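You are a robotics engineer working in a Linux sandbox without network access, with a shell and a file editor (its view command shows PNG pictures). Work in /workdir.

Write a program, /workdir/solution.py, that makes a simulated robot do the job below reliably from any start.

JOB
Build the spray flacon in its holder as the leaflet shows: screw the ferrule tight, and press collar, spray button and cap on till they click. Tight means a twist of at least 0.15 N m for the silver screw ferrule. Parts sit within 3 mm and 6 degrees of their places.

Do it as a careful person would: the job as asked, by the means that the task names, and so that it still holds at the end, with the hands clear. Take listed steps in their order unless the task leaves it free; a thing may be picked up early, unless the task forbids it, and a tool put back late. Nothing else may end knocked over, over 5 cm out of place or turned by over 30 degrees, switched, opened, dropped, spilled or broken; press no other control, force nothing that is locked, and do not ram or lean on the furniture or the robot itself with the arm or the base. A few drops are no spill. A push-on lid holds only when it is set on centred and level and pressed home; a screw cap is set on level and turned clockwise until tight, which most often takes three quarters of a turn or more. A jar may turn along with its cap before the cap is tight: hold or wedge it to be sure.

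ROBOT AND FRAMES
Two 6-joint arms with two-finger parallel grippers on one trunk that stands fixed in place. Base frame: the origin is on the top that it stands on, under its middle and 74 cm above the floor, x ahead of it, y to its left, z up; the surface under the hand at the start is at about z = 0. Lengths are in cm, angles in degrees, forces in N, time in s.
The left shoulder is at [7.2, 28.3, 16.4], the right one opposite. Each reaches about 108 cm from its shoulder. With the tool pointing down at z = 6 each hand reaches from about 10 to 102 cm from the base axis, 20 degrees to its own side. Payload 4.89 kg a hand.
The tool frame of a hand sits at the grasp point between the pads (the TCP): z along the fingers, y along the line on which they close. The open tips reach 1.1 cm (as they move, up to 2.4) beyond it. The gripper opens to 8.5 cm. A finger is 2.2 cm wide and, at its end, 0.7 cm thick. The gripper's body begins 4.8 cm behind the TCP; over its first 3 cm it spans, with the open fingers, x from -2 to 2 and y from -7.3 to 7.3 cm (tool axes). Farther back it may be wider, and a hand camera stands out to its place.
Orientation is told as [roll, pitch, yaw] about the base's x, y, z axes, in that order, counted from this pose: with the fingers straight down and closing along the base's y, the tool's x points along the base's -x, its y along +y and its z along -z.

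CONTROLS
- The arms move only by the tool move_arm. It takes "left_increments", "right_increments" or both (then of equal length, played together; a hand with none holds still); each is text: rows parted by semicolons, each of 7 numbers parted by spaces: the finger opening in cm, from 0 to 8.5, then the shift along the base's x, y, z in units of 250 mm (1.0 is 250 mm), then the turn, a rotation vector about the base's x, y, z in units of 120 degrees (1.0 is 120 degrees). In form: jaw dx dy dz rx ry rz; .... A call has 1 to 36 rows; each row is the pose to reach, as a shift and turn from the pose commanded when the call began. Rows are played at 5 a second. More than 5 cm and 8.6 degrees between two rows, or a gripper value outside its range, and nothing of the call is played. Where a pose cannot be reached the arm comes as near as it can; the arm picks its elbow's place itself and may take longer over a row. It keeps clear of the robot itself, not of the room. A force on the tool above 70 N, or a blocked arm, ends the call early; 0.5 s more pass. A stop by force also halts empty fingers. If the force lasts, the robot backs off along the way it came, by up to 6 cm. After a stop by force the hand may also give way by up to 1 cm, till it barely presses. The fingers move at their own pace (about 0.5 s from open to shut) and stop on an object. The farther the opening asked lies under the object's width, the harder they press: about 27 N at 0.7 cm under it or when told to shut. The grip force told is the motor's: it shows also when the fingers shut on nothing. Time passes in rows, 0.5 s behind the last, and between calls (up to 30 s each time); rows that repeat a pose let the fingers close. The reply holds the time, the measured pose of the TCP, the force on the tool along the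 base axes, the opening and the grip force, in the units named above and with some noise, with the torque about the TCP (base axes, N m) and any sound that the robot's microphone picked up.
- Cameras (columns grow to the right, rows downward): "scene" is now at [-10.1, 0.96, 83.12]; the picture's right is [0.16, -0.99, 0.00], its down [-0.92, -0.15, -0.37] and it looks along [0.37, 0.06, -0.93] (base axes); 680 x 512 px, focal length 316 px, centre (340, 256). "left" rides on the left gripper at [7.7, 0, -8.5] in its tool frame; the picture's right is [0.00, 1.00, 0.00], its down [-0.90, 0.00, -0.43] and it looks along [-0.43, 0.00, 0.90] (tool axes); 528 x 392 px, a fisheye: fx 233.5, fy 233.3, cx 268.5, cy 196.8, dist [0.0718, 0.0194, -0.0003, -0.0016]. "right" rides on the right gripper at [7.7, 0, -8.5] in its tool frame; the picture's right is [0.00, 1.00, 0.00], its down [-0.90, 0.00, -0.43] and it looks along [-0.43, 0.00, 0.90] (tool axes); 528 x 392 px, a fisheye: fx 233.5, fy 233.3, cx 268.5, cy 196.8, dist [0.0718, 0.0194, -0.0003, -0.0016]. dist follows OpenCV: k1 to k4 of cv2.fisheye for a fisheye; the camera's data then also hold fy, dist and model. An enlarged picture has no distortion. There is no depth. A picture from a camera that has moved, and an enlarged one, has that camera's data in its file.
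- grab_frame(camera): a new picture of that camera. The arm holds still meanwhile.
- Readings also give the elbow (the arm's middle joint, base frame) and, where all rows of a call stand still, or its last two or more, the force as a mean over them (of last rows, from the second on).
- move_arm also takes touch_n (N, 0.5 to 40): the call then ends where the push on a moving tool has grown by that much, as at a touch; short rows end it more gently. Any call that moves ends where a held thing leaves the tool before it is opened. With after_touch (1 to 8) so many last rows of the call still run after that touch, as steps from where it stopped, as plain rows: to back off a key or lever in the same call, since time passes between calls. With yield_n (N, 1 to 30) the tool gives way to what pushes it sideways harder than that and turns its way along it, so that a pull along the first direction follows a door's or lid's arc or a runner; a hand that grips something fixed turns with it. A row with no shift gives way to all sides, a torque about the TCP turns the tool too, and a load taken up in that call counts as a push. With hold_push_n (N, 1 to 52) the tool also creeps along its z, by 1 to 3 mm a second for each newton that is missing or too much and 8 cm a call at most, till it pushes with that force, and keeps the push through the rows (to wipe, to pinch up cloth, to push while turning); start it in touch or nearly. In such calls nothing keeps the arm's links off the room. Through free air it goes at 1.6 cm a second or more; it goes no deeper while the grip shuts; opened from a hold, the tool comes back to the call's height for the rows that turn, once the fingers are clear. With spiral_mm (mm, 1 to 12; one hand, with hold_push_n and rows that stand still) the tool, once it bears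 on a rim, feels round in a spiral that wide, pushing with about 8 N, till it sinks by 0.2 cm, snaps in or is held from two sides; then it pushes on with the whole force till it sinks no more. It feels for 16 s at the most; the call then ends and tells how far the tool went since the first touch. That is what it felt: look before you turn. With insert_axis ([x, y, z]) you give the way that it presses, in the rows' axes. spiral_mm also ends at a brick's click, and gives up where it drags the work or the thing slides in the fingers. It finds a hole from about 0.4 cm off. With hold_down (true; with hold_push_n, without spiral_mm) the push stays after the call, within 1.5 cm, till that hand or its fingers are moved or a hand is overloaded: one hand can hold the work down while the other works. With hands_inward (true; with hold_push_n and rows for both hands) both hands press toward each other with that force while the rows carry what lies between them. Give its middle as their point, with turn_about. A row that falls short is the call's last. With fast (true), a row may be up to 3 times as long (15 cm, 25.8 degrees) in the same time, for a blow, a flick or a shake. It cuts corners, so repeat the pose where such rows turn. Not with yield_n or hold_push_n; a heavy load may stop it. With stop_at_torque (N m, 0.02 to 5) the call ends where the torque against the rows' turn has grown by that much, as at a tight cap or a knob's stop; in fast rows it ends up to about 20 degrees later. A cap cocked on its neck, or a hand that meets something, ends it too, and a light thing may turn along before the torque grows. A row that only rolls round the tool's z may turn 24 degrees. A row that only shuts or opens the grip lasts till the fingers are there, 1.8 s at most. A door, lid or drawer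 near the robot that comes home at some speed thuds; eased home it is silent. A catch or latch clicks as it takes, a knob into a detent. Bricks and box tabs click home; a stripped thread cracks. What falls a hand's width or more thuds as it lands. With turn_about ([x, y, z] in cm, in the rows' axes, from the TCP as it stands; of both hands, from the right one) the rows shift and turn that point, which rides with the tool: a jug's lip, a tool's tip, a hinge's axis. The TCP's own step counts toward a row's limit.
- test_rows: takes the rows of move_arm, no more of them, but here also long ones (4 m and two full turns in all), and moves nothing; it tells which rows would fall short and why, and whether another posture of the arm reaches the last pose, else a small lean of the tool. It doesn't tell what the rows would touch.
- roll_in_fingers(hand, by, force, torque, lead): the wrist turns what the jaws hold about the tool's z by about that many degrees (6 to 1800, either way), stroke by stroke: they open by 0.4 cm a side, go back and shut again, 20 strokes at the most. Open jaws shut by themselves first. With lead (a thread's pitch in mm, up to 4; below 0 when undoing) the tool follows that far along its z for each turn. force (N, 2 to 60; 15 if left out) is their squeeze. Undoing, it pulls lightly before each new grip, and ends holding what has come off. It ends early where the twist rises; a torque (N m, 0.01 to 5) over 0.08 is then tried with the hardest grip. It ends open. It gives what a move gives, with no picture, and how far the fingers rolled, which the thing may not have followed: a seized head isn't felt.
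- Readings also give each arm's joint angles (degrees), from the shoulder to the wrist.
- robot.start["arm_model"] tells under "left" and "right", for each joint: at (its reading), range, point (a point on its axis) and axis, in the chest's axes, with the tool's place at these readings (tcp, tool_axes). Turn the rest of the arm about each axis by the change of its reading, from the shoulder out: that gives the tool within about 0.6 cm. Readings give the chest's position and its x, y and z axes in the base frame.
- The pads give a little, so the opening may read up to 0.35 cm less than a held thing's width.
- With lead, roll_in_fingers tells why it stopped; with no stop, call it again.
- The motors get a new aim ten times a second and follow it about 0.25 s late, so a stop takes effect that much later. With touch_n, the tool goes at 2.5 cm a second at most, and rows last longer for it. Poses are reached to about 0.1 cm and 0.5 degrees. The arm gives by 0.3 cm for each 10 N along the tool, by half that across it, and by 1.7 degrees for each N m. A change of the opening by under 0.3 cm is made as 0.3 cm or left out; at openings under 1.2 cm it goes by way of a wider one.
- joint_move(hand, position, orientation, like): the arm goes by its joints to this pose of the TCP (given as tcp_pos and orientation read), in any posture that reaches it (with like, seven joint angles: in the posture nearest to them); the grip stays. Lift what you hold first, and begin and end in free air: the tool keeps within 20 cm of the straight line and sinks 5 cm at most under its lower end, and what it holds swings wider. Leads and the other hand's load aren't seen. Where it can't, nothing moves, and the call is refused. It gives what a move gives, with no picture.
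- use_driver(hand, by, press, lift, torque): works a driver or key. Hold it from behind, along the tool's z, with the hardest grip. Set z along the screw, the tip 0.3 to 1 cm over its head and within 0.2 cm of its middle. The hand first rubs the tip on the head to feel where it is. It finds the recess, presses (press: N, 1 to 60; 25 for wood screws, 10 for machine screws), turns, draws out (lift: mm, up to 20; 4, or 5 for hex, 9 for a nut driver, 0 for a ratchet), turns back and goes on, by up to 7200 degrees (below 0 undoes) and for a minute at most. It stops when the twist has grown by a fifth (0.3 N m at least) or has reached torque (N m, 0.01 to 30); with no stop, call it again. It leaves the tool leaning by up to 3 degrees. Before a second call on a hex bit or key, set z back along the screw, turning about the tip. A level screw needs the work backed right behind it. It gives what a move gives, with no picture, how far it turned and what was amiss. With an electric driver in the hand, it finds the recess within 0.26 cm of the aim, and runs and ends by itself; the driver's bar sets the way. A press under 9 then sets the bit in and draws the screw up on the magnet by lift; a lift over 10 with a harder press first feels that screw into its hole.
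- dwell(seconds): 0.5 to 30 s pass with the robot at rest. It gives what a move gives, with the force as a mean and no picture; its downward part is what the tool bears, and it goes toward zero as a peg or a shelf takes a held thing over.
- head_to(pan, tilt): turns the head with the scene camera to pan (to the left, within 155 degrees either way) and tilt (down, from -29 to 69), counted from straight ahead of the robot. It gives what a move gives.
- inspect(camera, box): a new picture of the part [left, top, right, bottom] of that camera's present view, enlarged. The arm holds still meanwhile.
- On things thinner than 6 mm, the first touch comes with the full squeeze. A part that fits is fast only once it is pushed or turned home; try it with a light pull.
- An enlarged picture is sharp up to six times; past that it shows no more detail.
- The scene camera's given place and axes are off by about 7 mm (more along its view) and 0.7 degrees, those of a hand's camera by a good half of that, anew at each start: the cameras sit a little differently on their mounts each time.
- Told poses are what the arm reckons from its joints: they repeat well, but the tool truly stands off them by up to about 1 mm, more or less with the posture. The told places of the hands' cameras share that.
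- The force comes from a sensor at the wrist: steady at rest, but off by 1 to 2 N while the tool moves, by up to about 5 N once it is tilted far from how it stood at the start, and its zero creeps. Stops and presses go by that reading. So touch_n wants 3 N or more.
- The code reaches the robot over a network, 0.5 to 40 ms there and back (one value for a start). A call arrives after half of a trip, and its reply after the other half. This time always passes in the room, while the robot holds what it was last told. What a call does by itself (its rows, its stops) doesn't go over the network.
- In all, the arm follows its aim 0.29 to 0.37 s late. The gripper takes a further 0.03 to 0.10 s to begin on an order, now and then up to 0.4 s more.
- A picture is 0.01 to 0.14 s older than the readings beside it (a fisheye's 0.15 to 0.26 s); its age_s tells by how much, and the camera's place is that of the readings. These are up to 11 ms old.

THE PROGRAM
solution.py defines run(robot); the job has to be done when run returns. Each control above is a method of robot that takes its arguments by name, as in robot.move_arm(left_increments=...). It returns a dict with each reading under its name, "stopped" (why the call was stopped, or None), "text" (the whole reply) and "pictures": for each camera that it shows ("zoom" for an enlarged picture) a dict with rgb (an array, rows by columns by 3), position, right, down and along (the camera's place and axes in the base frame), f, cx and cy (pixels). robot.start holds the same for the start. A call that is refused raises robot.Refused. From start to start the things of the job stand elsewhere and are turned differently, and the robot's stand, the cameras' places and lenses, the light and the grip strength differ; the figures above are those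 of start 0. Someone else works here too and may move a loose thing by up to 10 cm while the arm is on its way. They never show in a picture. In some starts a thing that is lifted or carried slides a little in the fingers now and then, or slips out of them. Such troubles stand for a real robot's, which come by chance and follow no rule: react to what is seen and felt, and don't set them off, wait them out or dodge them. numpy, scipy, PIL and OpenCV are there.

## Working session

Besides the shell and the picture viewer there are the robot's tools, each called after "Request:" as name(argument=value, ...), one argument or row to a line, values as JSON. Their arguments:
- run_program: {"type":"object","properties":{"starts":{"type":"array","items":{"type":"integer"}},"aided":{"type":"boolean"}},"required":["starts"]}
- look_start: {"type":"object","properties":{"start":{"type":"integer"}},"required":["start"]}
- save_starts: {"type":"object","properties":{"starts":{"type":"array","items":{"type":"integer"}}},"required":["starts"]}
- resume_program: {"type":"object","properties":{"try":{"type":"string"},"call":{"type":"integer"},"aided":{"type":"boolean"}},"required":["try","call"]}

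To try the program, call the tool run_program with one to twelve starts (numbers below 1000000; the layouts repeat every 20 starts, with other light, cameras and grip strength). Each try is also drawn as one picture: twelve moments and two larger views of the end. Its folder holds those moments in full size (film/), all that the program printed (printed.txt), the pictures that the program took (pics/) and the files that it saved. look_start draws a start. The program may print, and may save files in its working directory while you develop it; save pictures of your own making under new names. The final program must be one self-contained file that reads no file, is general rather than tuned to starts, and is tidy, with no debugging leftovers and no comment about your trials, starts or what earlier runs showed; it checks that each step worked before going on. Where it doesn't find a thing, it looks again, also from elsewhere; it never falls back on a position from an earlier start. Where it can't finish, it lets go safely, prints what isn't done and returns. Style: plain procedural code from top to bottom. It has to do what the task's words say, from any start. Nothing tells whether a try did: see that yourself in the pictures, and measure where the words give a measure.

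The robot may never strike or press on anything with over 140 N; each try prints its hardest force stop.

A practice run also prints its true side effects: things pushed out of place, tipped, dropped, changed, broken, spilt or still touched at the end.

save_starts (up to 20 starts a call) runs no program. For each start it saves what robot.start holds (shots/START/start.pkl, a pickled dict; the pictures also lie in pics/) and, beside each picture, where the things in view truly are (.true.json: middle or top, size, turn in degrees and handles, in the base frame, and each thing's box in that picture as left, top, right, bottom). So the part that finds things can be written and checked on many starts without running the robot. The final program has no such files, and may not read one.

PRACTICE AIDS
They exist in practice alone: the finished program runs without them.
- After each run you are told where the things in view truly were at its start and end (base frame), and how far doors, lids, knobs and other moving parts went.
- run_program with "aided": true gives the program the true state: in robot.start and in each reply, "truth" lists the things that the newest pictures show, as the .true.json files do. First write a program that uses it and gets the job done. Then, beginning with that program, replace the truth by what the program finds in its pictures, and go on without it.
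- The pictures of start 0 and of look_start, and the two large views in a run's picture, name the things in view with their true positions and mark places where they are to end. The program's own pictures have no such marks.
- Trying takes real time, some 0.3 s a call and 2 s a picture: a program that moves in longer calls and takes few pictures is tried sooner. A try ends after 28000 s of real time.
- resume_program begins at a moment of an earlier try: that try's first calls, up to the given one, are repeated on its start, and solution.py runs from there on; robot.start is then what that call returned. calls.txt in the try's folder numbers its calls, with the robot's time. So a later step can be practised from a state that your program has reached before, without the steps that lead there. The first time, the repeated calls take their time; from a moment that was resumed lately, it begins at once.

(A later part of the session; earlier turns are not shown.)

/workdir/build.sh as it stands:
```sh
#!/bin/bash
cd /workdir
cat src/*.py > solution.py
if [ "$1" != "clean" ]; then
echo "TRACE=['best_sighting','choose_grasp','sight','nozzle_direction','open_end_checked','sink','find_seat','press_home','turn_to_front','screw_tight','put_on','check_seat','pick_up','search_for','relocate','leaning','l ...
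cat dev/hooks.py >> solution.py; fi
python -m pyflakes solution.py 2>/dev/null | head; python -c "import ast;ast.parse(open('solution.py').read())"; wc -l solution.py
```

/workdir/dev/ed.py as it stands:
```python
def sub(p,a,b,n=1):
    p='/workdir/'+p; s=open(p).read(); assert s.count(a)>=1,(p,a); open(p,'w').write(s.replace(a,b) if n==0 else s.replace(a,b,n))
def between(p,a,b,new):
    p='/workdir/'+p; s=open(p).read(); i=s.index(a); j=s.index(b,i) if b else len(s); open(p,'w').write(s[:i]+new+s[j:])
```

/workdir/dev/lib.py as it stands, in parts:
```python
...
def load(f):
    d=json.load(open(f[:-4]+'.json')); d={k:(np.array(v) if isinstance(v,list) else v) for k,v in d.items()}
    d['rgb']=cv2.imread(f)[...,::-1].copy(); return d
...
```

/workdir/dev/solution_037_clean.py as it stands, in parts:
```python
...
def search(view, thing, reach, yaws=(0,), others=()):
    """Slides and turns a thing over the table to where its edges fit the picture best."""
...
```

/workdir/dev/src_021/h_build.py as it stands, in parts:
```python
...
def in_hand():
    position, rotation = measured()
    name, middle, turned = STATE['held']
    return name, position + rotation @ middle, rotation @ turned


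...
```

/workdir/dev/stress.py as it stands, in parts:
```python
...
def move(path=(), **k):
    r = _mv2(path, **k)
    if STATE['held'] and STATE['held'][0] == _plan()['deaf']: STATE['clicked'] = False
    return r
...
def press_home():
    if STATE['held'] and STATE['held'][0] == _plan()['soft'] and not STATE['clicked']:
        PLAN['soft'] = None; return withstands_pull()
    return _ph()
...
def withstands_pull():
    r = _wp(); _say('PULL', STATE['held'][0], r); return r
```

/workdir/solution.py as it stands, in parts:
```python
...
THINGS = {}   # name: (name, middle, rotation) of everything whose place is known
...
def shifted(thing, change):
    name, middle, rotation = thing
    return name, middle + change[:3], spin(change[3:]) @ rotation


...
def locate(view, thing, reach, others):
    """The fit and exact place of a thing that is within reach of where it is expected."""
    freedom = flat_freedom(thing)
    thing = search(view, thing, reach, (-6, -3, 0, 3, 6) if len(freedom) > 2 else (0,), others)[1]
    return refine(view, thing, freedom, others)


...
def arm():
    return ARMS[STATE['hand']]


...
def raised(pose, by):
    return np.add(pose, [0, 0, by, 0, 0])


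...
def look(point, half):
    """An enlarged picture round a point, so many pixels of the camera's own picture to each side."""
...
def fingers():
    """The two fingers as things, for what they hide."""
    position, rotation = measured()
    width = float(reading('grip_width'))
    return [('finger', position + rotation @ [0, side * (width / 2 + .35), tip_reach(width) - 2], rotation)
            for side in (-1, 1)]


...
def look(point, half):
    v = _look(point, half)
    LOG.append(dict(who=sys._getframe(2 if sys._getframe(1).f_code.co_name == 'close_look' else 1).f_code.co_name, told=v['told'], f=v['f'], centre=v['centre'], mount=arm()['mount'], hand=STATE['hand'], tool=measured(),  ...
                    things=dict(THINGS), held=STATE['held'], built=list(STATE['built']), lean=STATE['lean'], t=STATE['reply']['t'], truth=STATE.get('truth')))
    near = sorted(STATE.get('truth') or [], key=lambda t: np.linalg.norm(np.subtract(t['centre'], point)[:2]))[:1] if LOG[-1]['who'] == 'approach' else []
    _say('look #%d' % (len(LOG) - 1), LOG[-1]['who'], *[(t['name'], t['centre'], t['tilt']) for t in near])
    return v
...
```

View /workdir/pics/show.png

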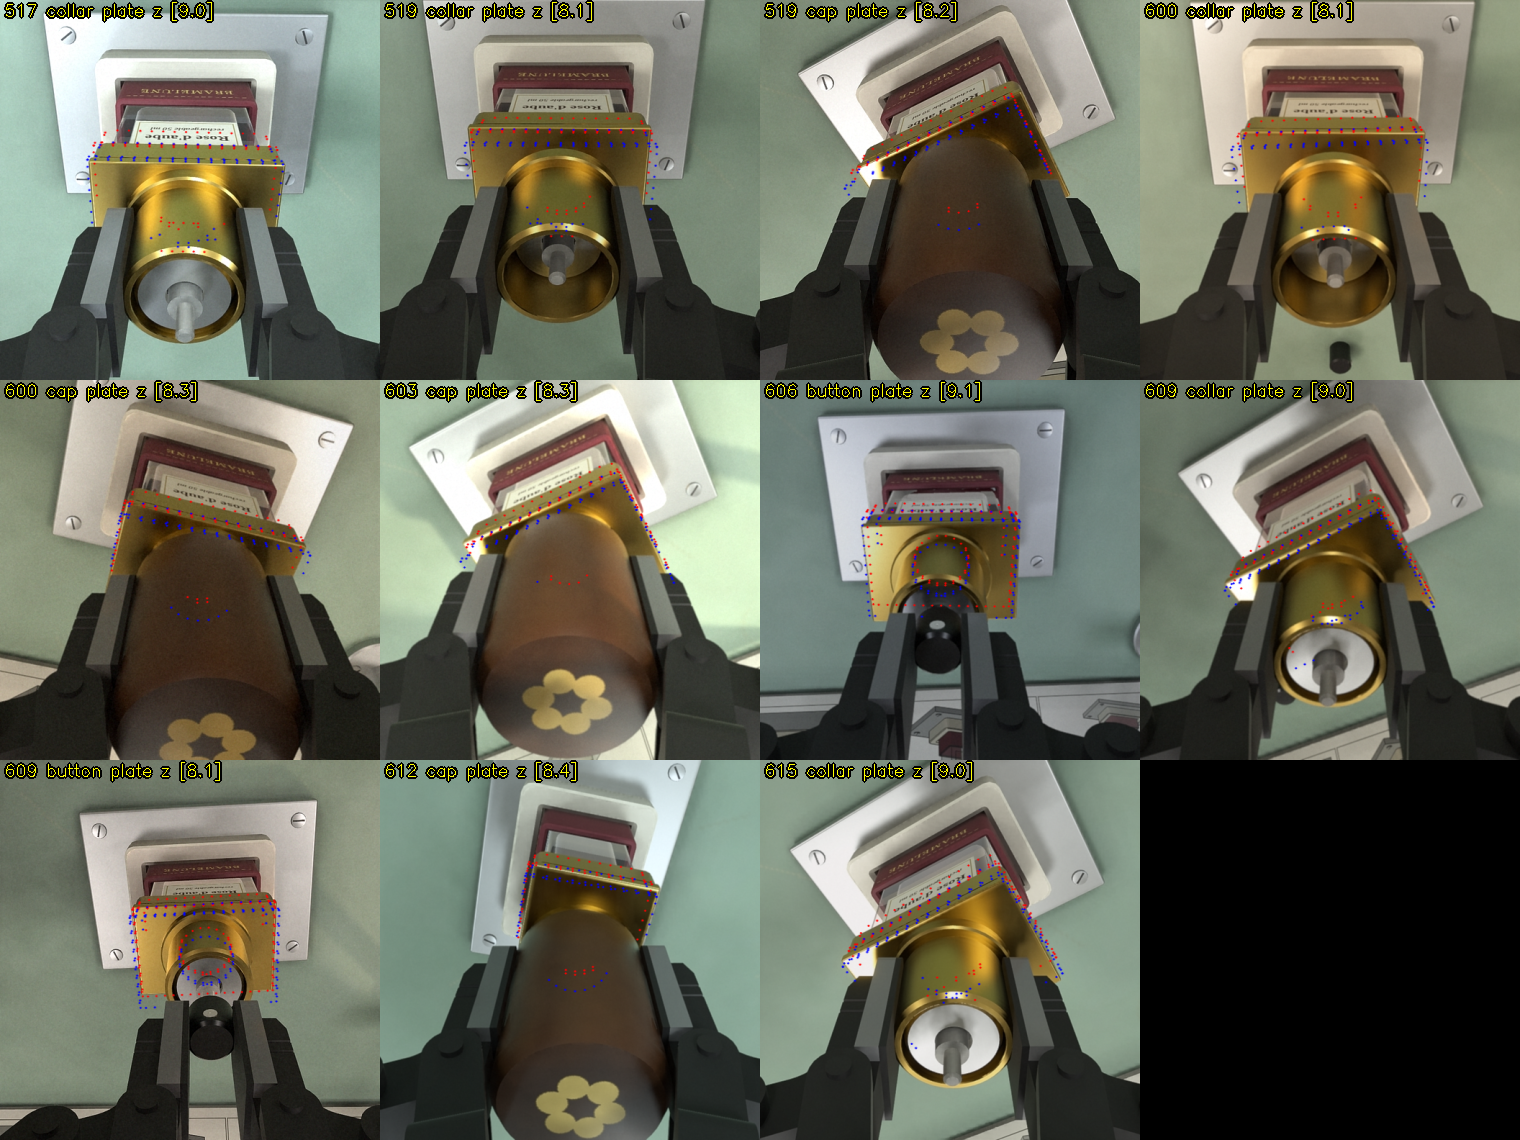

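```bash
cd /workdir && for s in 600 612; do grep -B10 "PULL cap" runs/039_start$s/trace.txt | grep -v -E "refine|look" | cut -c1-200; echo; done;  grep -B9 "PULL collar" runs/039_start517/trace.txt | grep -v -E "refine|look" | cut -c1-200; grep -A12 "pick_up (button) -> True" runs/039_start517/trace.txt | grep -v -E "refine|look" | cut -c1-200
```

```text
 533.5    in hand cap@[33.08  6.61 12.01] y-0.0 t0.2 d [ 0.01 -0.03  0.02] dyaw 0.1 above 0.21 [([33.1, 6.6, 12.0], 0, 30.0)]
 533.5 turn_to_front (cap) -> True
 535.5    mv l [33.11  6.6  13.19 14.87  0.  ] {'touch_n': 14} STOP [33.11, 6.59, 14.04] [0.0, -0.2, 14.9] F [-0.8, 0.2, 1.5] T 0.02 w 3.8 31.4 ['heard: snap', 'stopped in row 5 (left hand): TOUCH; ']
 537.7    mv l [33.11  6.6  12.77 14.87  0.  ] {'touch_n': 24} STOP [33.19, 6.55, 13.7] [0.1, -0.5, 15.0] F [-3.6, 2.5, 24.5] T 0.05 w 3.8 32.0 
 540.2    mv l [33.11  6.6  12.08 14.87  0.  ] {'touch_n': 34} STOP [33.21, 6.57, 11.8] [-0.2, -0.5, 14.9] F [-0.2, -0.6, 16.7] T 0.01 w 3.77 31.4 
 541.9    mv l [33.11  6.6  12.8  14.87  0.  ] {} STOP [33.12, 6.59, 12.04] [0.0, -0.3, 14.9] F [-0.4, -0.3, -1.6] T 0.0 w 3.72 31.2 
 543.1    mv l [33.11  6.6  11.8  14.87  0.  ] {'touch_n': 5}  [33.13, 6.59, 11.82] [0.1, 0.2, 14.9] F [-0.5, -0.2, -0.2] T 0.01 w 3.72 30.4 
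 543.1 PULL cap False

 475.8    in hand cap@[38.1  11.42 11.98] y-0.1 t0.3 d [ 0.02  0.   -0.  ] dyaw 0.1 above 0.18 [([38.1, 11.5, 12.0], 0, 90.0)]
 475.8 turn_to_front (cap) -> True
 477.9    mv l [ 38.09  11.55  13.29 -78.35   0.  ] {'touch_n': 14} STOP [38.11, 11.49, 14.06] [-0.1, 0.0, -78.5] F [0.3, -0.4, 1.2] T 0.02 w 3.81 35.3 ['heard: snap', 'stopped in row 5 (left hand): T
 479.9    mv l [ 38.09  11.55  12.85 -78.35   0.  ] {'touch_n': 24} STOP [38.15, 11.49, 13.77] [-0.1, -0.2, -78.4] F [-3.8, -0.8, 23.0] T 0.06 w 3.77 35.2 
 482.4    mv l [ 38.09  11.55  12.15 -78.35   0.  ] {'touch_n': 34} STOP [38.16, 11.51, 11.81] [0.0, -0.1, -78.5] F [-2.3, -1.9, 16.2] T 0.02 w 3.77 34.8 
 484.1    mv l [ 38.09  11.55  12.81 -78.35   0.  ] {} STOP [38.12, 11.55, 12.16] [-0.1, 0.0, -78.5] F [0.5, -0.7, -2.4] T 0.0 w 3.77 34.1 
 485.4    mv l [ 38.09  11.55  11.81 -78.35   0.  ] {'touch_n': 5}  [38.08, 11.54, 11.83] [0.3, -0.1, -78.0] F [0.6, -0.2, -1.6] T -0.01 w 3.77 33.9 
 485.4 PULL cap False

 298.0 find_seat (collar, 180.00) -> True
 299.6    mv r [ 28.02  -3.5   10.72 180.     0.  ] {'touch_n': 14} STOP [28.06, -3.44, 11.73] [0.1, 0.0, 179.9] F [1.0, -0.5, 1.0] T 0.0 w 2.97 32.7 ['stopped in row 5 (right hand): TOUCH; ']
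 301.6    mv r [ 28.02  -3.5   10.3  180.     0.  ] {'touch_n': 24} STOP [28.07, -3.44, 11.6] [0.0, 0.1, 180.0] F [0.6, -0.9, 1.6] T 0.02 w 2.97 32.8 ['heard: snap', 'stopped in row 7 (right hand): TO
 303.8    mv r [ 28.02  -3.5    9.88 180.     0.  ] {'touch_n': 34} STOP [28.1, -3.41, 11.59] [0.0, 0.1, -180.0] F [1.0, -1.2, 1.8] T 0.05 w 2.97 33.1 ['stopped in row 9 (right hand): TOUCH; ']
 305.5    mv r [ 28.02  -3.5   12.59 180.     0.  ] {}  [28.03, -3.48, 12.5] [0.0, 0.1, 179.9] F [1.4, -0.4, -2.2] T -0.02 w 2.97 33.0 
 307.2    mv r [ 28.02  -3.5   11.59 180.     0.  ] {'touch_n': 5}  [28.03, -3.5, 11.6] [0.0, 0.1, 179.9] F [0.7, -0.8, 0.5] T 0.0 w 2.97 32.2 
 307.2 PULL collar True
 345.2 pick_up (button) -> True
 350.0    mv r [27.96 -3.58 17.26 88.1   0.  ] {}  [27.94, -3.55, 17.21] [0.3, 0.1, 87.8] F [0.6, -0.9, -0.1] T 0.0 w 1.41 33.0 
 350.0    in hand button@[27.92 -3.51 15.08] y179.8 t0.4 d [-0.01  0.    0.07] dyaw 0.0 above 2.22 [([27.9, -3.6, 15.1], 0, -94.0)]
 351.6    mv r [27.97 -3.58 17.26 88.1   0.  ] {}  [27.95, -3.56, 17.21] [-0.1, 0.0, 88.2] F [0.8, -1.2, 0.1] T 0.0 w 1.41 32.9 
 353.6    mv r [27.97 -3.58 15.24 88.1   0.  ] {'touch_n': 5}  [28.02, -3.55, 15.24] [-0.1, 0.0, 88.2] F [1.0, -0.8, 0.3] T 0.0 w 1.41 32.3 
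 353.6 sink (button) -> True
 355.5    mv r [27.97 -3.58 14.34 88.1   0.  ] {'touch_n': 14} STOP [28.08, -3.52, 15.01] [0.0, 0.0, 88.2] F [0.8, -0.8, 0.8] T -0.01 w 1.41 32.7 ['heard: snap', 'stopped in row 5 (right hand): TOUCH;
 355.5 find_seat (button, 88.10) -> True
 355.5 turn_to_front (button) -> True
 355.5 press_home () -> True
 355.5 put_on (button) -> True
 356.8    mv r  {'jaw': 2.78}  [28.01, -3.62, 14.99] [0.0, 0.0, 88.2] F [0.1, -0.5, -0.2] T 0.0 w 2.79 0.2 
```

```bash
cd /workdir && python - <<'E'
exec(open('dev/ed.py').read())
between('src/h_build.py','def withstands_pull():','def press_home(','''def withstands_pull():
    """Eases off, lifts the held part and lowers it again; True if it is fast, so that the flacon rose with it."""
    start, plate = arm()['pose'], THINGS['plate']
    for lift in (1, 1.8):
        move([raised(start, lift)], step=.4, hold=2)
    view = look(plate[1], 90)
    stayed, rose = (locate(view, shifted(plate, [0, 0, lift, 0, 0, 0]), .15, fingers() + [in_hand()])[0]
                    for lift in (0, 1.7))
    move([start], step=.3, touch_n=5)
    return rose > stayed


''')
E
./build.sh; cat dev/stress.py >> solution.py
```

```text
1782 solution.py
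```

Request:
run_program(
  starts=[519,600,603,612,606,615,617,618],
  aided=true,
)

```text
start 519: the program ran to its end; ended at 529 s after 309 calls; force stops 0; side effects: none; picture: runs/040_start519/film.png
truly, at the start (base frame, cm): leather sleeve middle [21.7, 30.3, 1.8], turned 11.0 degrees; square flacon middle [26.6, 15.1, 4.5], turned -19.0 degrees; gold shoulder plate middle [17.2, -2.1, 0.6], turned -123.0 degrees; blue neck insert middle [16.8, 8.0, 0.8], turned -40.0 degrees; dip tube pump middle [37.0, 20.5, 5.8], turned -90.0 degrees; silver screw ferrule middle [14.0, 16.5, 1.3], turned -161.0 degrees; gold collar middle [26.3, -6.8, 1.6], turned 77.0 degrees; black spray button middle [33.2, 18.5, 0.7], turned -136.0 degrees; walnut cap middle [11.2, -19.3, 1.9], turned -171.0 degrees; red hose coupling middle [32.9, 48.5, 0.8], turned -90.0 degrees; flacon leaflet middle [54.4, 7.2, 13.3], turned -90.0 degrees; red hose coupling middle [32.9, 58.5, 0.8], turned -90.0 degrees; blue hose coupling middle [32.9, 66.5, 0.8], turned -90.0 degrees
truly, at the end (base frame, cm): leather sleeve middle [28.0, 6.5, 2.6], turned 90.0 degrees; square flacon middle [27.9, 6.5, 5.7], turned -90.0 degrees; gold shoulder plate middle [27.9, 6.5, 8.1], turned -90.0 degrees; blue neck insert middle [27.9, 6.5, 10.0], turned -38.0 degrees; dip tube pump middle [27.9, 6.5, 7.7], turned -103.0 degrees; silver screw ferrule middle [27.9, 6.5, 10.4], turned -29.0 degrees; gold collar middle [27.9, 6.5, 10.3], turned 62.0 degrees; black spray button middle [27.9, 6.5, 12.9], turned -89.0 degrees; walnut cap middle [27.9, 6.5, 11.8], turned -150.0 degrees; flacon leaflet middle [54.4, 7.2, 13.3], turned -90.0 degrees
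The flacon is built. {'blind': True, 'deaf': 'cap', 'soft': 'collar', 'early': True} [] real 1048 cpu 72

start 600: the program ran to its end; ended at 528 s after 289 calls; force stops 0; side effects: none; picture: runs/040_start600/film.png
truly, at the start (base frame, cm): leather sleeve middle [25.2, 13.1, 1.8], turned -178.0 degrees; square flacon middle [35.7, -6.0, 4.5], turned -8.0 degrees; gold shoulder plate middle [41.0, 0.1, 0.6], turned 173.0 degrees; blue neck insert middle [27.6, 18.5, 0.8], turned 151.0 degrees; dip tube pump middle [42.0, 20.5, 5.8], turned -90.0 degrees; silver screw ferrule middle [23.6, -8.2, 1.3], turned -94.0 degrees; gold collar middle [23.8, 0.2, 1.6], turned -23.0 degrees; black spray button middle [15.5, 6.0, 0.7], turned -8.0 degrees; walnut cap middle [37.0, -20.8, 1.9], turned 65.0 degrees; flacon leaflet middle [56.2, 7.8, 13.3], turned -90.0 degrees; red hose coupling middle [37.9, 48.5, 0.8], turned -90.0 degrees
truly, at the end (base frame, cm): leather sleeve middle [33.0, 6.5, 2.6], turned -90.0 degrees; square flacon middle [32.9, 6.4, 5.7], turned -90.0 degrees; gold shoulder plate middle [32.9, 6.4, 8.1], turned 90.0 degrees; blue neck insert middle [32.9, 6.4, 10.0], turned 165.0 degrees; dip tube pump middle [32.9, 6.4, 7.7], turned -91.0 degrees; silver screw ferrule middle [32.9, 6.4, 10.4], turned 179.0 degrees; gold collar middle [32.9, 6.4, 10.3], turned -15.0 degrees; black spray button middle [32.9, 6.4, 12.9], turned -89.0 degrees; walnut cap middle [32.9, 6.4, 11.8], turned 30.0 degrees; flacon leaflet middle [56.2, 7.8, 13.3], turned -90.0 degrees
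The flacon is built. {'blind': True, 'deaf': 'cap', 'soft': 'collar', 'early': False} [] real 1031 cpu 81

start 603: the program ran to its end; ended at 411 s after 230 calls; force stops 0; side effects: none; picture: runs/040_start603/film.png
truly, at the start (base frame, cm): leather sleeve middle [46.9, 22.2, 1.8], turned -5.0 degrees; square flacon middle [24.5, 23.1, 4.5], turned 104.0 degrees; gold shoulder plate middle [4.2, 9.9, 0.6], turned -57.0 degrees; blue neck insert middle [37.5, 12.8, 0.8], turned -28.0 degrees; dip tube pump middle [37.0, 20.5, 5.8], turned -90.0 degrees; silver screw ferrule middle [14.7, -6.1, 1.3], turned 178.0 degrees; gold collar middle [15.4, -13.1, 1.6], turned 135.0 degrees; black spray button middle [30.8, -24.4, 0.7], turned 131.0 degrees; walnut cap middle [16.5, 6.8, 1.9], turned -53.0 degrees; flacon leaflet middle [53.9, -6.6, 13.3], turned -88.0 degrees; red hose coupling middle [32.9, 48.5, 0.8], turned -90.0 degrees; red hose coupling middle [32.9, 58.5, 0.8], turned -90.0 degrees; blue hose coupling middle [32.9, 66.5, 0.8], turned -90.0 degrees
truly, at the end (base frame, cm): leather sleeve middle [28.0, 6.5, 2.6], turned -91.0 degrees; square flacon middle [28.0, 6.4, 5.7], turned 89.0 degrees; gold shoulder plate middle [28.0, 6.5, 8.1], turned -91.0 degrees; blue neck insert middle [28.0, 6.4, 10.0], turned -31.0 degrees; dip tube pump middle [28.0, 6.4, 7.7], turned -93.0 degrees; gold collar middle [28.0, 6.4, 10.3], turned 131.0 degrees; walnut cap middle [28.0, 6.4, 11.8], turned -41.0 degrees; flacon leaflet middle [53.9, -6.6, 13.3], turned -88.0 degrees
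The flacon is built. {'blind': True, 'deaf': 'cap', 'soft': 'button', 'early': True} [] real 806 cpu 49

start 612: the program ran to its end; ended at 639 s after 392 calls; force stops 0; side effects: none; picture: runs/040_start612/film.png
truly, at the start (base frame, cm): leather sleeve middle [26.8, 19.3, 1.8], turned -24.0 degrees; square flacon middle [41.4, -0.8, 4.5], turned -44.0 degrees; gold shoulder plate middle [35.2, 32.4, 0.6], turned 159.0 degrees; blue neck insert middle [14.8, 19.3, 0.8], turned -160.0 degrees; dip tube pump middle [47.0, 25.5, 5.8], turned -90.0 degrees; silver screw ferrule middle [29.7, 9.3, 1.3], turned -80.0 degrees; gold collar middle [17.9, -14.9, 1.6], turned 132.0 degrees; black spray button middle [46.5, 10.2, 0.7], turned 162.0 degrees; walnut cap middle [49.6, -2.8, 1.9], turned 140.0 degrees; flacon leaflet middle [65.3, 10.3, 13.3], turned -90.0 degrees; red hose coupling middle [42.9, 53.5, 0.8], turned -90.0 degrees; red hose coupling middle [42.9, 63.5, 0.8], turned -90.0 degrees; blue hose coupling middle [42.9, 71.5, 0.8], turned -90.0 degrees
truly, at the end (base frame, cm): leather sleeve middle [38.0, 11.5, 2.6], turned -90.0 degrees; square flacon middle [38.1, 11.5, 5.7], turned -91.0 degrees; gold shoulder plate middle [38.1, 11.6, 8.1], turned 89.0 degrees; blue neck insert middle [38.1, 11.5, 10.0], turned -163.0 degrees; dip tube pump middle [38.1, 11.5, 7.7], turned -93.0 degrees; silver screw ferrule middle [38.1, 11.5, 10.4], turned 58.0 degrees; gold collar middle [38.1, 11.5, 10.3], turned 162.0 degrees; black spray button middle [38.1, 11.5, 12.9], turned -90.0 degrees; walnut cap middle [38.1, 11.5, 11.8], turned 88.0 degrees; flacon leaflet middle [65.3, 10.3, 13.3], turned -90.0 degrees
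The flacon is built. {'blind': True, 'deaf': 'cap', 'soft': None, 'early': False} ['sleeve'] real 1191 cpu 102

start 606: the program ran to its end; ended at 454 s after 263 calls; force stops 0; side effects: none; picture: runs/040_start606/film.png
truly, at the start (base frame, cm): leather sleeve middle [40.0, 13.8, 1.8], turned -149.0 degrees; square flacon middle [20.6, 3.8, 4.5], turned 81.0 degrees; gold shoulder plate middle [36.4, 27.1, 0.6], turned -75.0 degrees; blue neck insert middle [24.6, 17.9, 0.8], turned 117.0 degrees; dip tube pump middle [47.0, 10.5, 5.8], turned -90.0 degrees; silver screw ferrule middle [29.8, -1.7, 1.3], turned 49.0 degrees; gold collar middle [22.8, -22.6, 1.6], turned 90.0 degrees; walnut cap middle [21.2, -3.9, 1.9], turned 126.0 degrees; flacon leaflet middle [60.3, 2.3, 13.3], turned -89.0 degrees; red hose coupling middle [42.9, 38.5, 0.8], turned -90.0 degrees; red hose coupling middle [42.9, 48.5, 0.8], turned -90.0 degrees; blue hose coupling middle [42.9, 56.5, 0.8], turned -90.0 degrees
truly, at the end (base frame, cm): leather sleeve middle [38.0, -3.5, 2.6], turned -90.0 degrees; square flacon middle [37.9, -3.4, 5.7], turned 90.0 degrees; gold shoulder plate middle [37.9, -3.4, 8.1], turned -90.0 degrees; blue neck insert middle [37.9, -3.4, 10.0], turned 135.0 degrees; dip tube pump middle [37.9, -3.4, 7.7], turned -73.0 degrees; silver screw ferrule middle [37.9, -3.4, 10.4], turned -107.0 degrees; gold collar middle [37.9, -3.4, 10.3], turned 60.0 degrees; walnut cap middle [37.9, -3.4, 11.8], turned 150.0 degrees; flacon leaflet middle [60.3, 2.3, 13.3], turned -89.0 degrees
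The flacon is built. {'blind': True, 'deaf': 'button', 'soft': None, 'early': True} [] real 870 cpu 53

start 615: the program ran to its end; ended at 480 s after 275 calls; force stops 0; side effects: none; picture: runs/040_start615/film.png
truly, at the start (base frame, cm): leather sleeve middle [24.4, -14.9, 1.8], turned 127.0 degrees; square flacon middle [38.0, 6.7, 4.5], turned 108.0 degrees; gold shoulder plate middle [49.6, 18.8, 0.6], turned -88.0 degrees; blue neck insert middle [43.6, 17.4, 0.8], turned 96.0 degrees; dip tube pump middle [47.0, 5.5, 5.8], turned -90.0 degrees; silver screw ferrule middle [30.1, -31.1, 1.3], turned 86.0 degrees; gold collar middle [50.7, -23.5, 1.6], turned 46.0 degrees; black spray button middle [17.4, -15.4, 0.7], turned 152.0 degrees; walnut cap middle [42.5, -34.9, 1.9], turned -55.0 degrees; flacon leaflet middle [65.2, -17.7, 13.3], turned -91.0 degrees; red hose coupling middle [42.9, 33.5, 0.8], turned -90.0 degrees; red hose coupling middle [42.9, 43.5, 0.8], turned -90.0 degrees
truly, at the end (base frame, cm): leather sleeve middle [38.0, -8.5, 2.6], turned 90.0 degrees; square flacon middle [38.0, -8.5, 5.7], turned 89.0 degrees; gold shoulder plate middle [38.0, -8.5, 8.1], turned -90.0 degrees; blue neck insert middle [38.0, -8.5, 10.0], turned 93.0 degrees; dip tube pump middle [38.0, -8.5, 7.7], turned -92.0 degrees; silver screw ferrule middle [38.0, -8.5, 10.4], turned -102.0 degrees; gold collar middle [38.0, -8.5, 10.3], turned 45.0 degrees; black spray button middle [38.0, -8.5, 12.9], turned -88.0 degrees; walnut cap middle [38.0, -8.5, 11.8], turned -30.0 degrees; flacon leaflet middle [65.2, -17.7, 13.3], turned -91.0 degrees
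The flacon is built. {'blind': True, 'deaf': 'collar', 'soft': None, 'early': True} [] real 896 cpu 52

start 617: the program ran to its end; ended at 515 s after 300 calls; force stops 0; side effects: none; picture: runs/040_start617/film.png
truly, at the start (base frame, cm): leather sleeve middle [23.7, -21.1, 1.8], turned 56.0 degrees; square flacon middle [19.8, 28.3, 4.5], turned -156.0 degrees; gold shoulder plate middle [9.0, -5.4, 0.6], turned 147.0 degrees; blue neck insert middle [16.4, 8.4, 0.8], turned 128.0 degrees; dip tube pump middle [37.0, 10.5, 5.8], turned -90.0 degrees; silver screw ferrule middle [37.7, 1.1, 1.3], turned -73.0 degrees; gold collar middle [32.5, -23.5, 1.6], turned 126.0 degrees; black spray button middle [42.6, -18.6, 0.7], turned 150.0 degrees; walnut cap middle [38.6, -11.0, 1.9], turned -108.0 degrees; flacon leaflet middle [55.6, -4.5, 13.3], turned -90.0 degrees
truly, at the end (base frame, cm): leather sleeve middle [28.0, -3.5, 2.6], turned 90.0 degrees; square flacon middle [28.0, -3.6, 5.7], turned -90.0 degrees; gold shoulder plate middle [28.0, -3.6, 8.1], turned 90.0 degrees; blue neck insert middle [28.0, -3.6, 10.0], turned 129.0 degrees; dip tube pump middle [28.0, -3.6, 7.7], turned -92.0 degrees; silver screw ferrule middle [28.0, -3.6, 10.4], turned 18.0 degrees; gold collar middle [28.0, -3.6, 10.3], turned 144.0 degrees; black spray button middle [28.0, -3.6, 12.9], turned -89.0 degrees; walnut cap middle [28.0, -3.6, 11.8], turned -81.0 degrees; flacon leaflet middle [55.6, -4.5, 13.3], turned -90.0 degrees
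The flacon is built. {'blind': True, 'deaf': 'cap', 'soft': 'button', 'early': False} [] real 1029 cpu 77

start 618: the program ran to its end; ended at 433 s after 257 calls; force stops 0; side effects: none; picture: runs/040_start618/film.png
truly, at the start (base frame, cm): leather sleeve middle [32.6, 18.3, 1.8], turned 80.0 degrees; square flacon middle [26.4, 24.1, 4.5], turned -71.0 degrees; gold shoulder plate middle [18.4, -0.4, 0.6], turned -89.0 degrees; blue neck insert middle [56.2, 15.5, 0.8], turned -132.0 degrees; dip tube pump middle [47.0, 15.5, 5.8], turned -90.0 degrees; silver screw ferrule middle [29.5, -1.3, 1.3], turned -50.0 degrees; gold collar middle [42.2, -9.7, 1.6], turned 153.0 degrees; black spray button middle [28.1, 7.6, 0.7], turned -116.0 degrees; walnut cap middle [16.2, -17.4, 1.9], turned -108.0 degrees; flacon leaflet middle [59.2, -9.5, 13.3], turned -84.0 degrees; red hose coupling middle [42.9, 43.5, 0.8], turned -90.0 degrees; red hose coupling middle [42.9, 53.5, 0.8], turned -90.0 degrees
truly, at the end (base frame, cm): leather sleeve middle [38.0, 1.5, 2.6], turned 91.0 degrees; square flacon middle [38.0, 1.6, 5.7], turned -89.0 degrees; gold shoulder plate middle [38.0, 1.6, 8.1], turned -89.0 degrees; blue neck insert middle [38.1, 1.6, 10.0], turned -161.0 degrees; dip tube pump middle [38.1, 1.6, 7.7], turned -88.0 degrees; silver screw ferrule middle [38.0, 1.6, 10.4], turned 178.0 degrees; gold collar middle [38.0, 1.6, 10.3], turned 140.0 degrees; black spray button middle [38.1, 1.6, 12.9], turned -87.0 degrees; walnut cap middle [38.0, 1.6, 11.8], turned -23.0 degrees; flacon leaflet middle [59.2, -9.5, 13.3], turned -84.0 degrees
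The flacon is built. {'blind': True, 'deaf': 'cap', 'soft': None, 'early': False} [] real 889 cpu 61
```

```bash
cd /workdir; python - <<'E'
import glob,re,pickle
for d in sorted(glob.glob('runs/0[34][09]_start*')):
    if not re.search('0(39|40)_',d): continue
    L=pickle.load(open(d+'/log.pkl','rb'))['log']
    out=[]
    for l in L:
        if l['built'][-1:]==['button'] and l['who'] in('measure_in_hand','withstands_pull','check_seat'):
            t=[x for x in l['truth'] if 'cap' in x['name']]
            out.append('%s:%s'%(l['who'][:4],t and round((t[0]['yaw']-30+30)%60-30)))
    print(d[5:],' '.join(out[:6]))
E
grep -B9 -A6 "PULL cap" runs/040_start603/trace.txt | grep -v -E "refine|look" | cut -c1-190; grep -h -B3 PULL runs/040_*/trace.txt | grep -E "PULL|refine" | awk '{printf "%s ", ($2=="PULL")? $3" "$4"\n" : $4}'
```

```text
039_start517 meas:0 meas:0 chec:0
039_start519 meas:0 meas:1 with:0
039_start600 meas:-1 meas:0 with:0
039_start603 meas:0 meas:0 with:-11
039_start606 meas:0 meas:0 chec:0
039_start609 meas:0 meas:0 meas:0 chec:0
039_start612 meas:-1 meas:0 with:-3
039_start615 meas:0 meas:0 chec:0
040_start519 meas:0 meas:0 with:0 chec:0
040_start600 meas:2 meas:0 with:0 chec:0
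040_start603 meas:0 meas:0 with:-11 chec:-11
040_start606 meas:0 meas:0 chec:0
040_start612 meas:0 meas:0 meas:0 with:-2 chec:-2
040_start615 meas:6 meas:0 chec:0
040_start617 meas:1 meas:0 with:9 chec:9
040_start618 meas:0 meas:1 with:6 chec:7
 397.6    mv r [ 28.13   6.38  13.2  -25.81   0.  ] {'touch_n': 14} STOP [28.15, 6.44, 14.03] [-0.1, 0.0, -25.7] F [-1.1, -0.1, 2.3] T 0.01 w 3.84 35.6 ['heard: snap', 'stopped in row 6 (rig
 399.6    mv r [ 28.13   6.38  12.82 -25.81   0.  ] {'touch_n': 24} STOP [28.2, 6.42, 13.47] [0.0, 0.0, -25.6] F [-2.7, -1.1, 17.9] T 0.08 w 3.84 35.0 
 402.1    mv r [ 28.13   6.38  11.85 -25.81   0.  ] {'touch_n': 34}  [28.19, 6.42, 11.84] [0.1, 0.0, -25.7] F [-0.5, 0.0, 16.3] T 0.01 w 3.76 32.2 
 403.7    mv r [ 28.13   6.38  12.85 -25.81   0.  ] {} STOP [28.16, 6.41, 12.11] [-0.2, 0.0, -25.7] F [-1.1, -0.2, -1.3] T 0.0 w 3.76 32.6 
 405.5    mv r [ 28.13   6.38  13.65 -25.81   0.  ] {}  [28.14, 6.39, 13.71] [-0.1, 0.0, -25.7] F [-0.4, 0.1, -1.4] T 0.01 w 3.76 32.0 
 407.6    mv r [ 28.13   6.38  11.85 -25.81   0.  ] {'touch_n': 5}  [28.12, 6.39, 11.96] [-0.2, 0.0, -25.7] F [-0.5, -0.7, -1.3] T 0.01 w 3.76 32.5 
 407.6 PULL cap True
 407.6 press_home () -> True
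 407.6 put_on (cap) -> True
 408.8    mv r  {'jaw': 5.3}  [28.11, 6.38, 11.97] [0.5, -0.2, -25.7] F [-1.2, -0.6, 1.3] T 0.01 w 5.36 0.0 
 410.3    mv r [ 28.13   6.38  16.85 -25.81   0.  ] {}  [28.11, 6.3, 16.91] [0.2, 0.0, -25.7] F [-0.7, 0.0, 0.6] T 0.01 w 5.36 0.0 
0.59 0.12 collar False
 0.52 0.63 cap True
 0.59 0.13 collar False
 0.60 0.62 cap True
 0.67 0.70 cap True
 0.21 0.54 button True
 0.40 0.64 cap True
 0.49 0.65 collar True
 0.50 0.23 button False
 0.19 0.66 cap True
 0.36 0.55 cap True
 
```

```bash
cd /workdir && python - <<'E'
exec(open('dev/ed.py').read())
sub('src/h_build.py',"return rose > stayed","return rose > stayed - .12")
E
./build.sh clean; awk 'length>120' solution.py | wc -l; grep -c -i -E "truth|pickle|open\(" solution.py; cp solution.py dev/solution_041_clean.py; rm -rf dev/src_041; cp -r src dev/src_041; md5sum solution.py
```

```text
1704 solution.py
0
0
0591bd390c98333c3c1211e329c65cf9  solution.py
```

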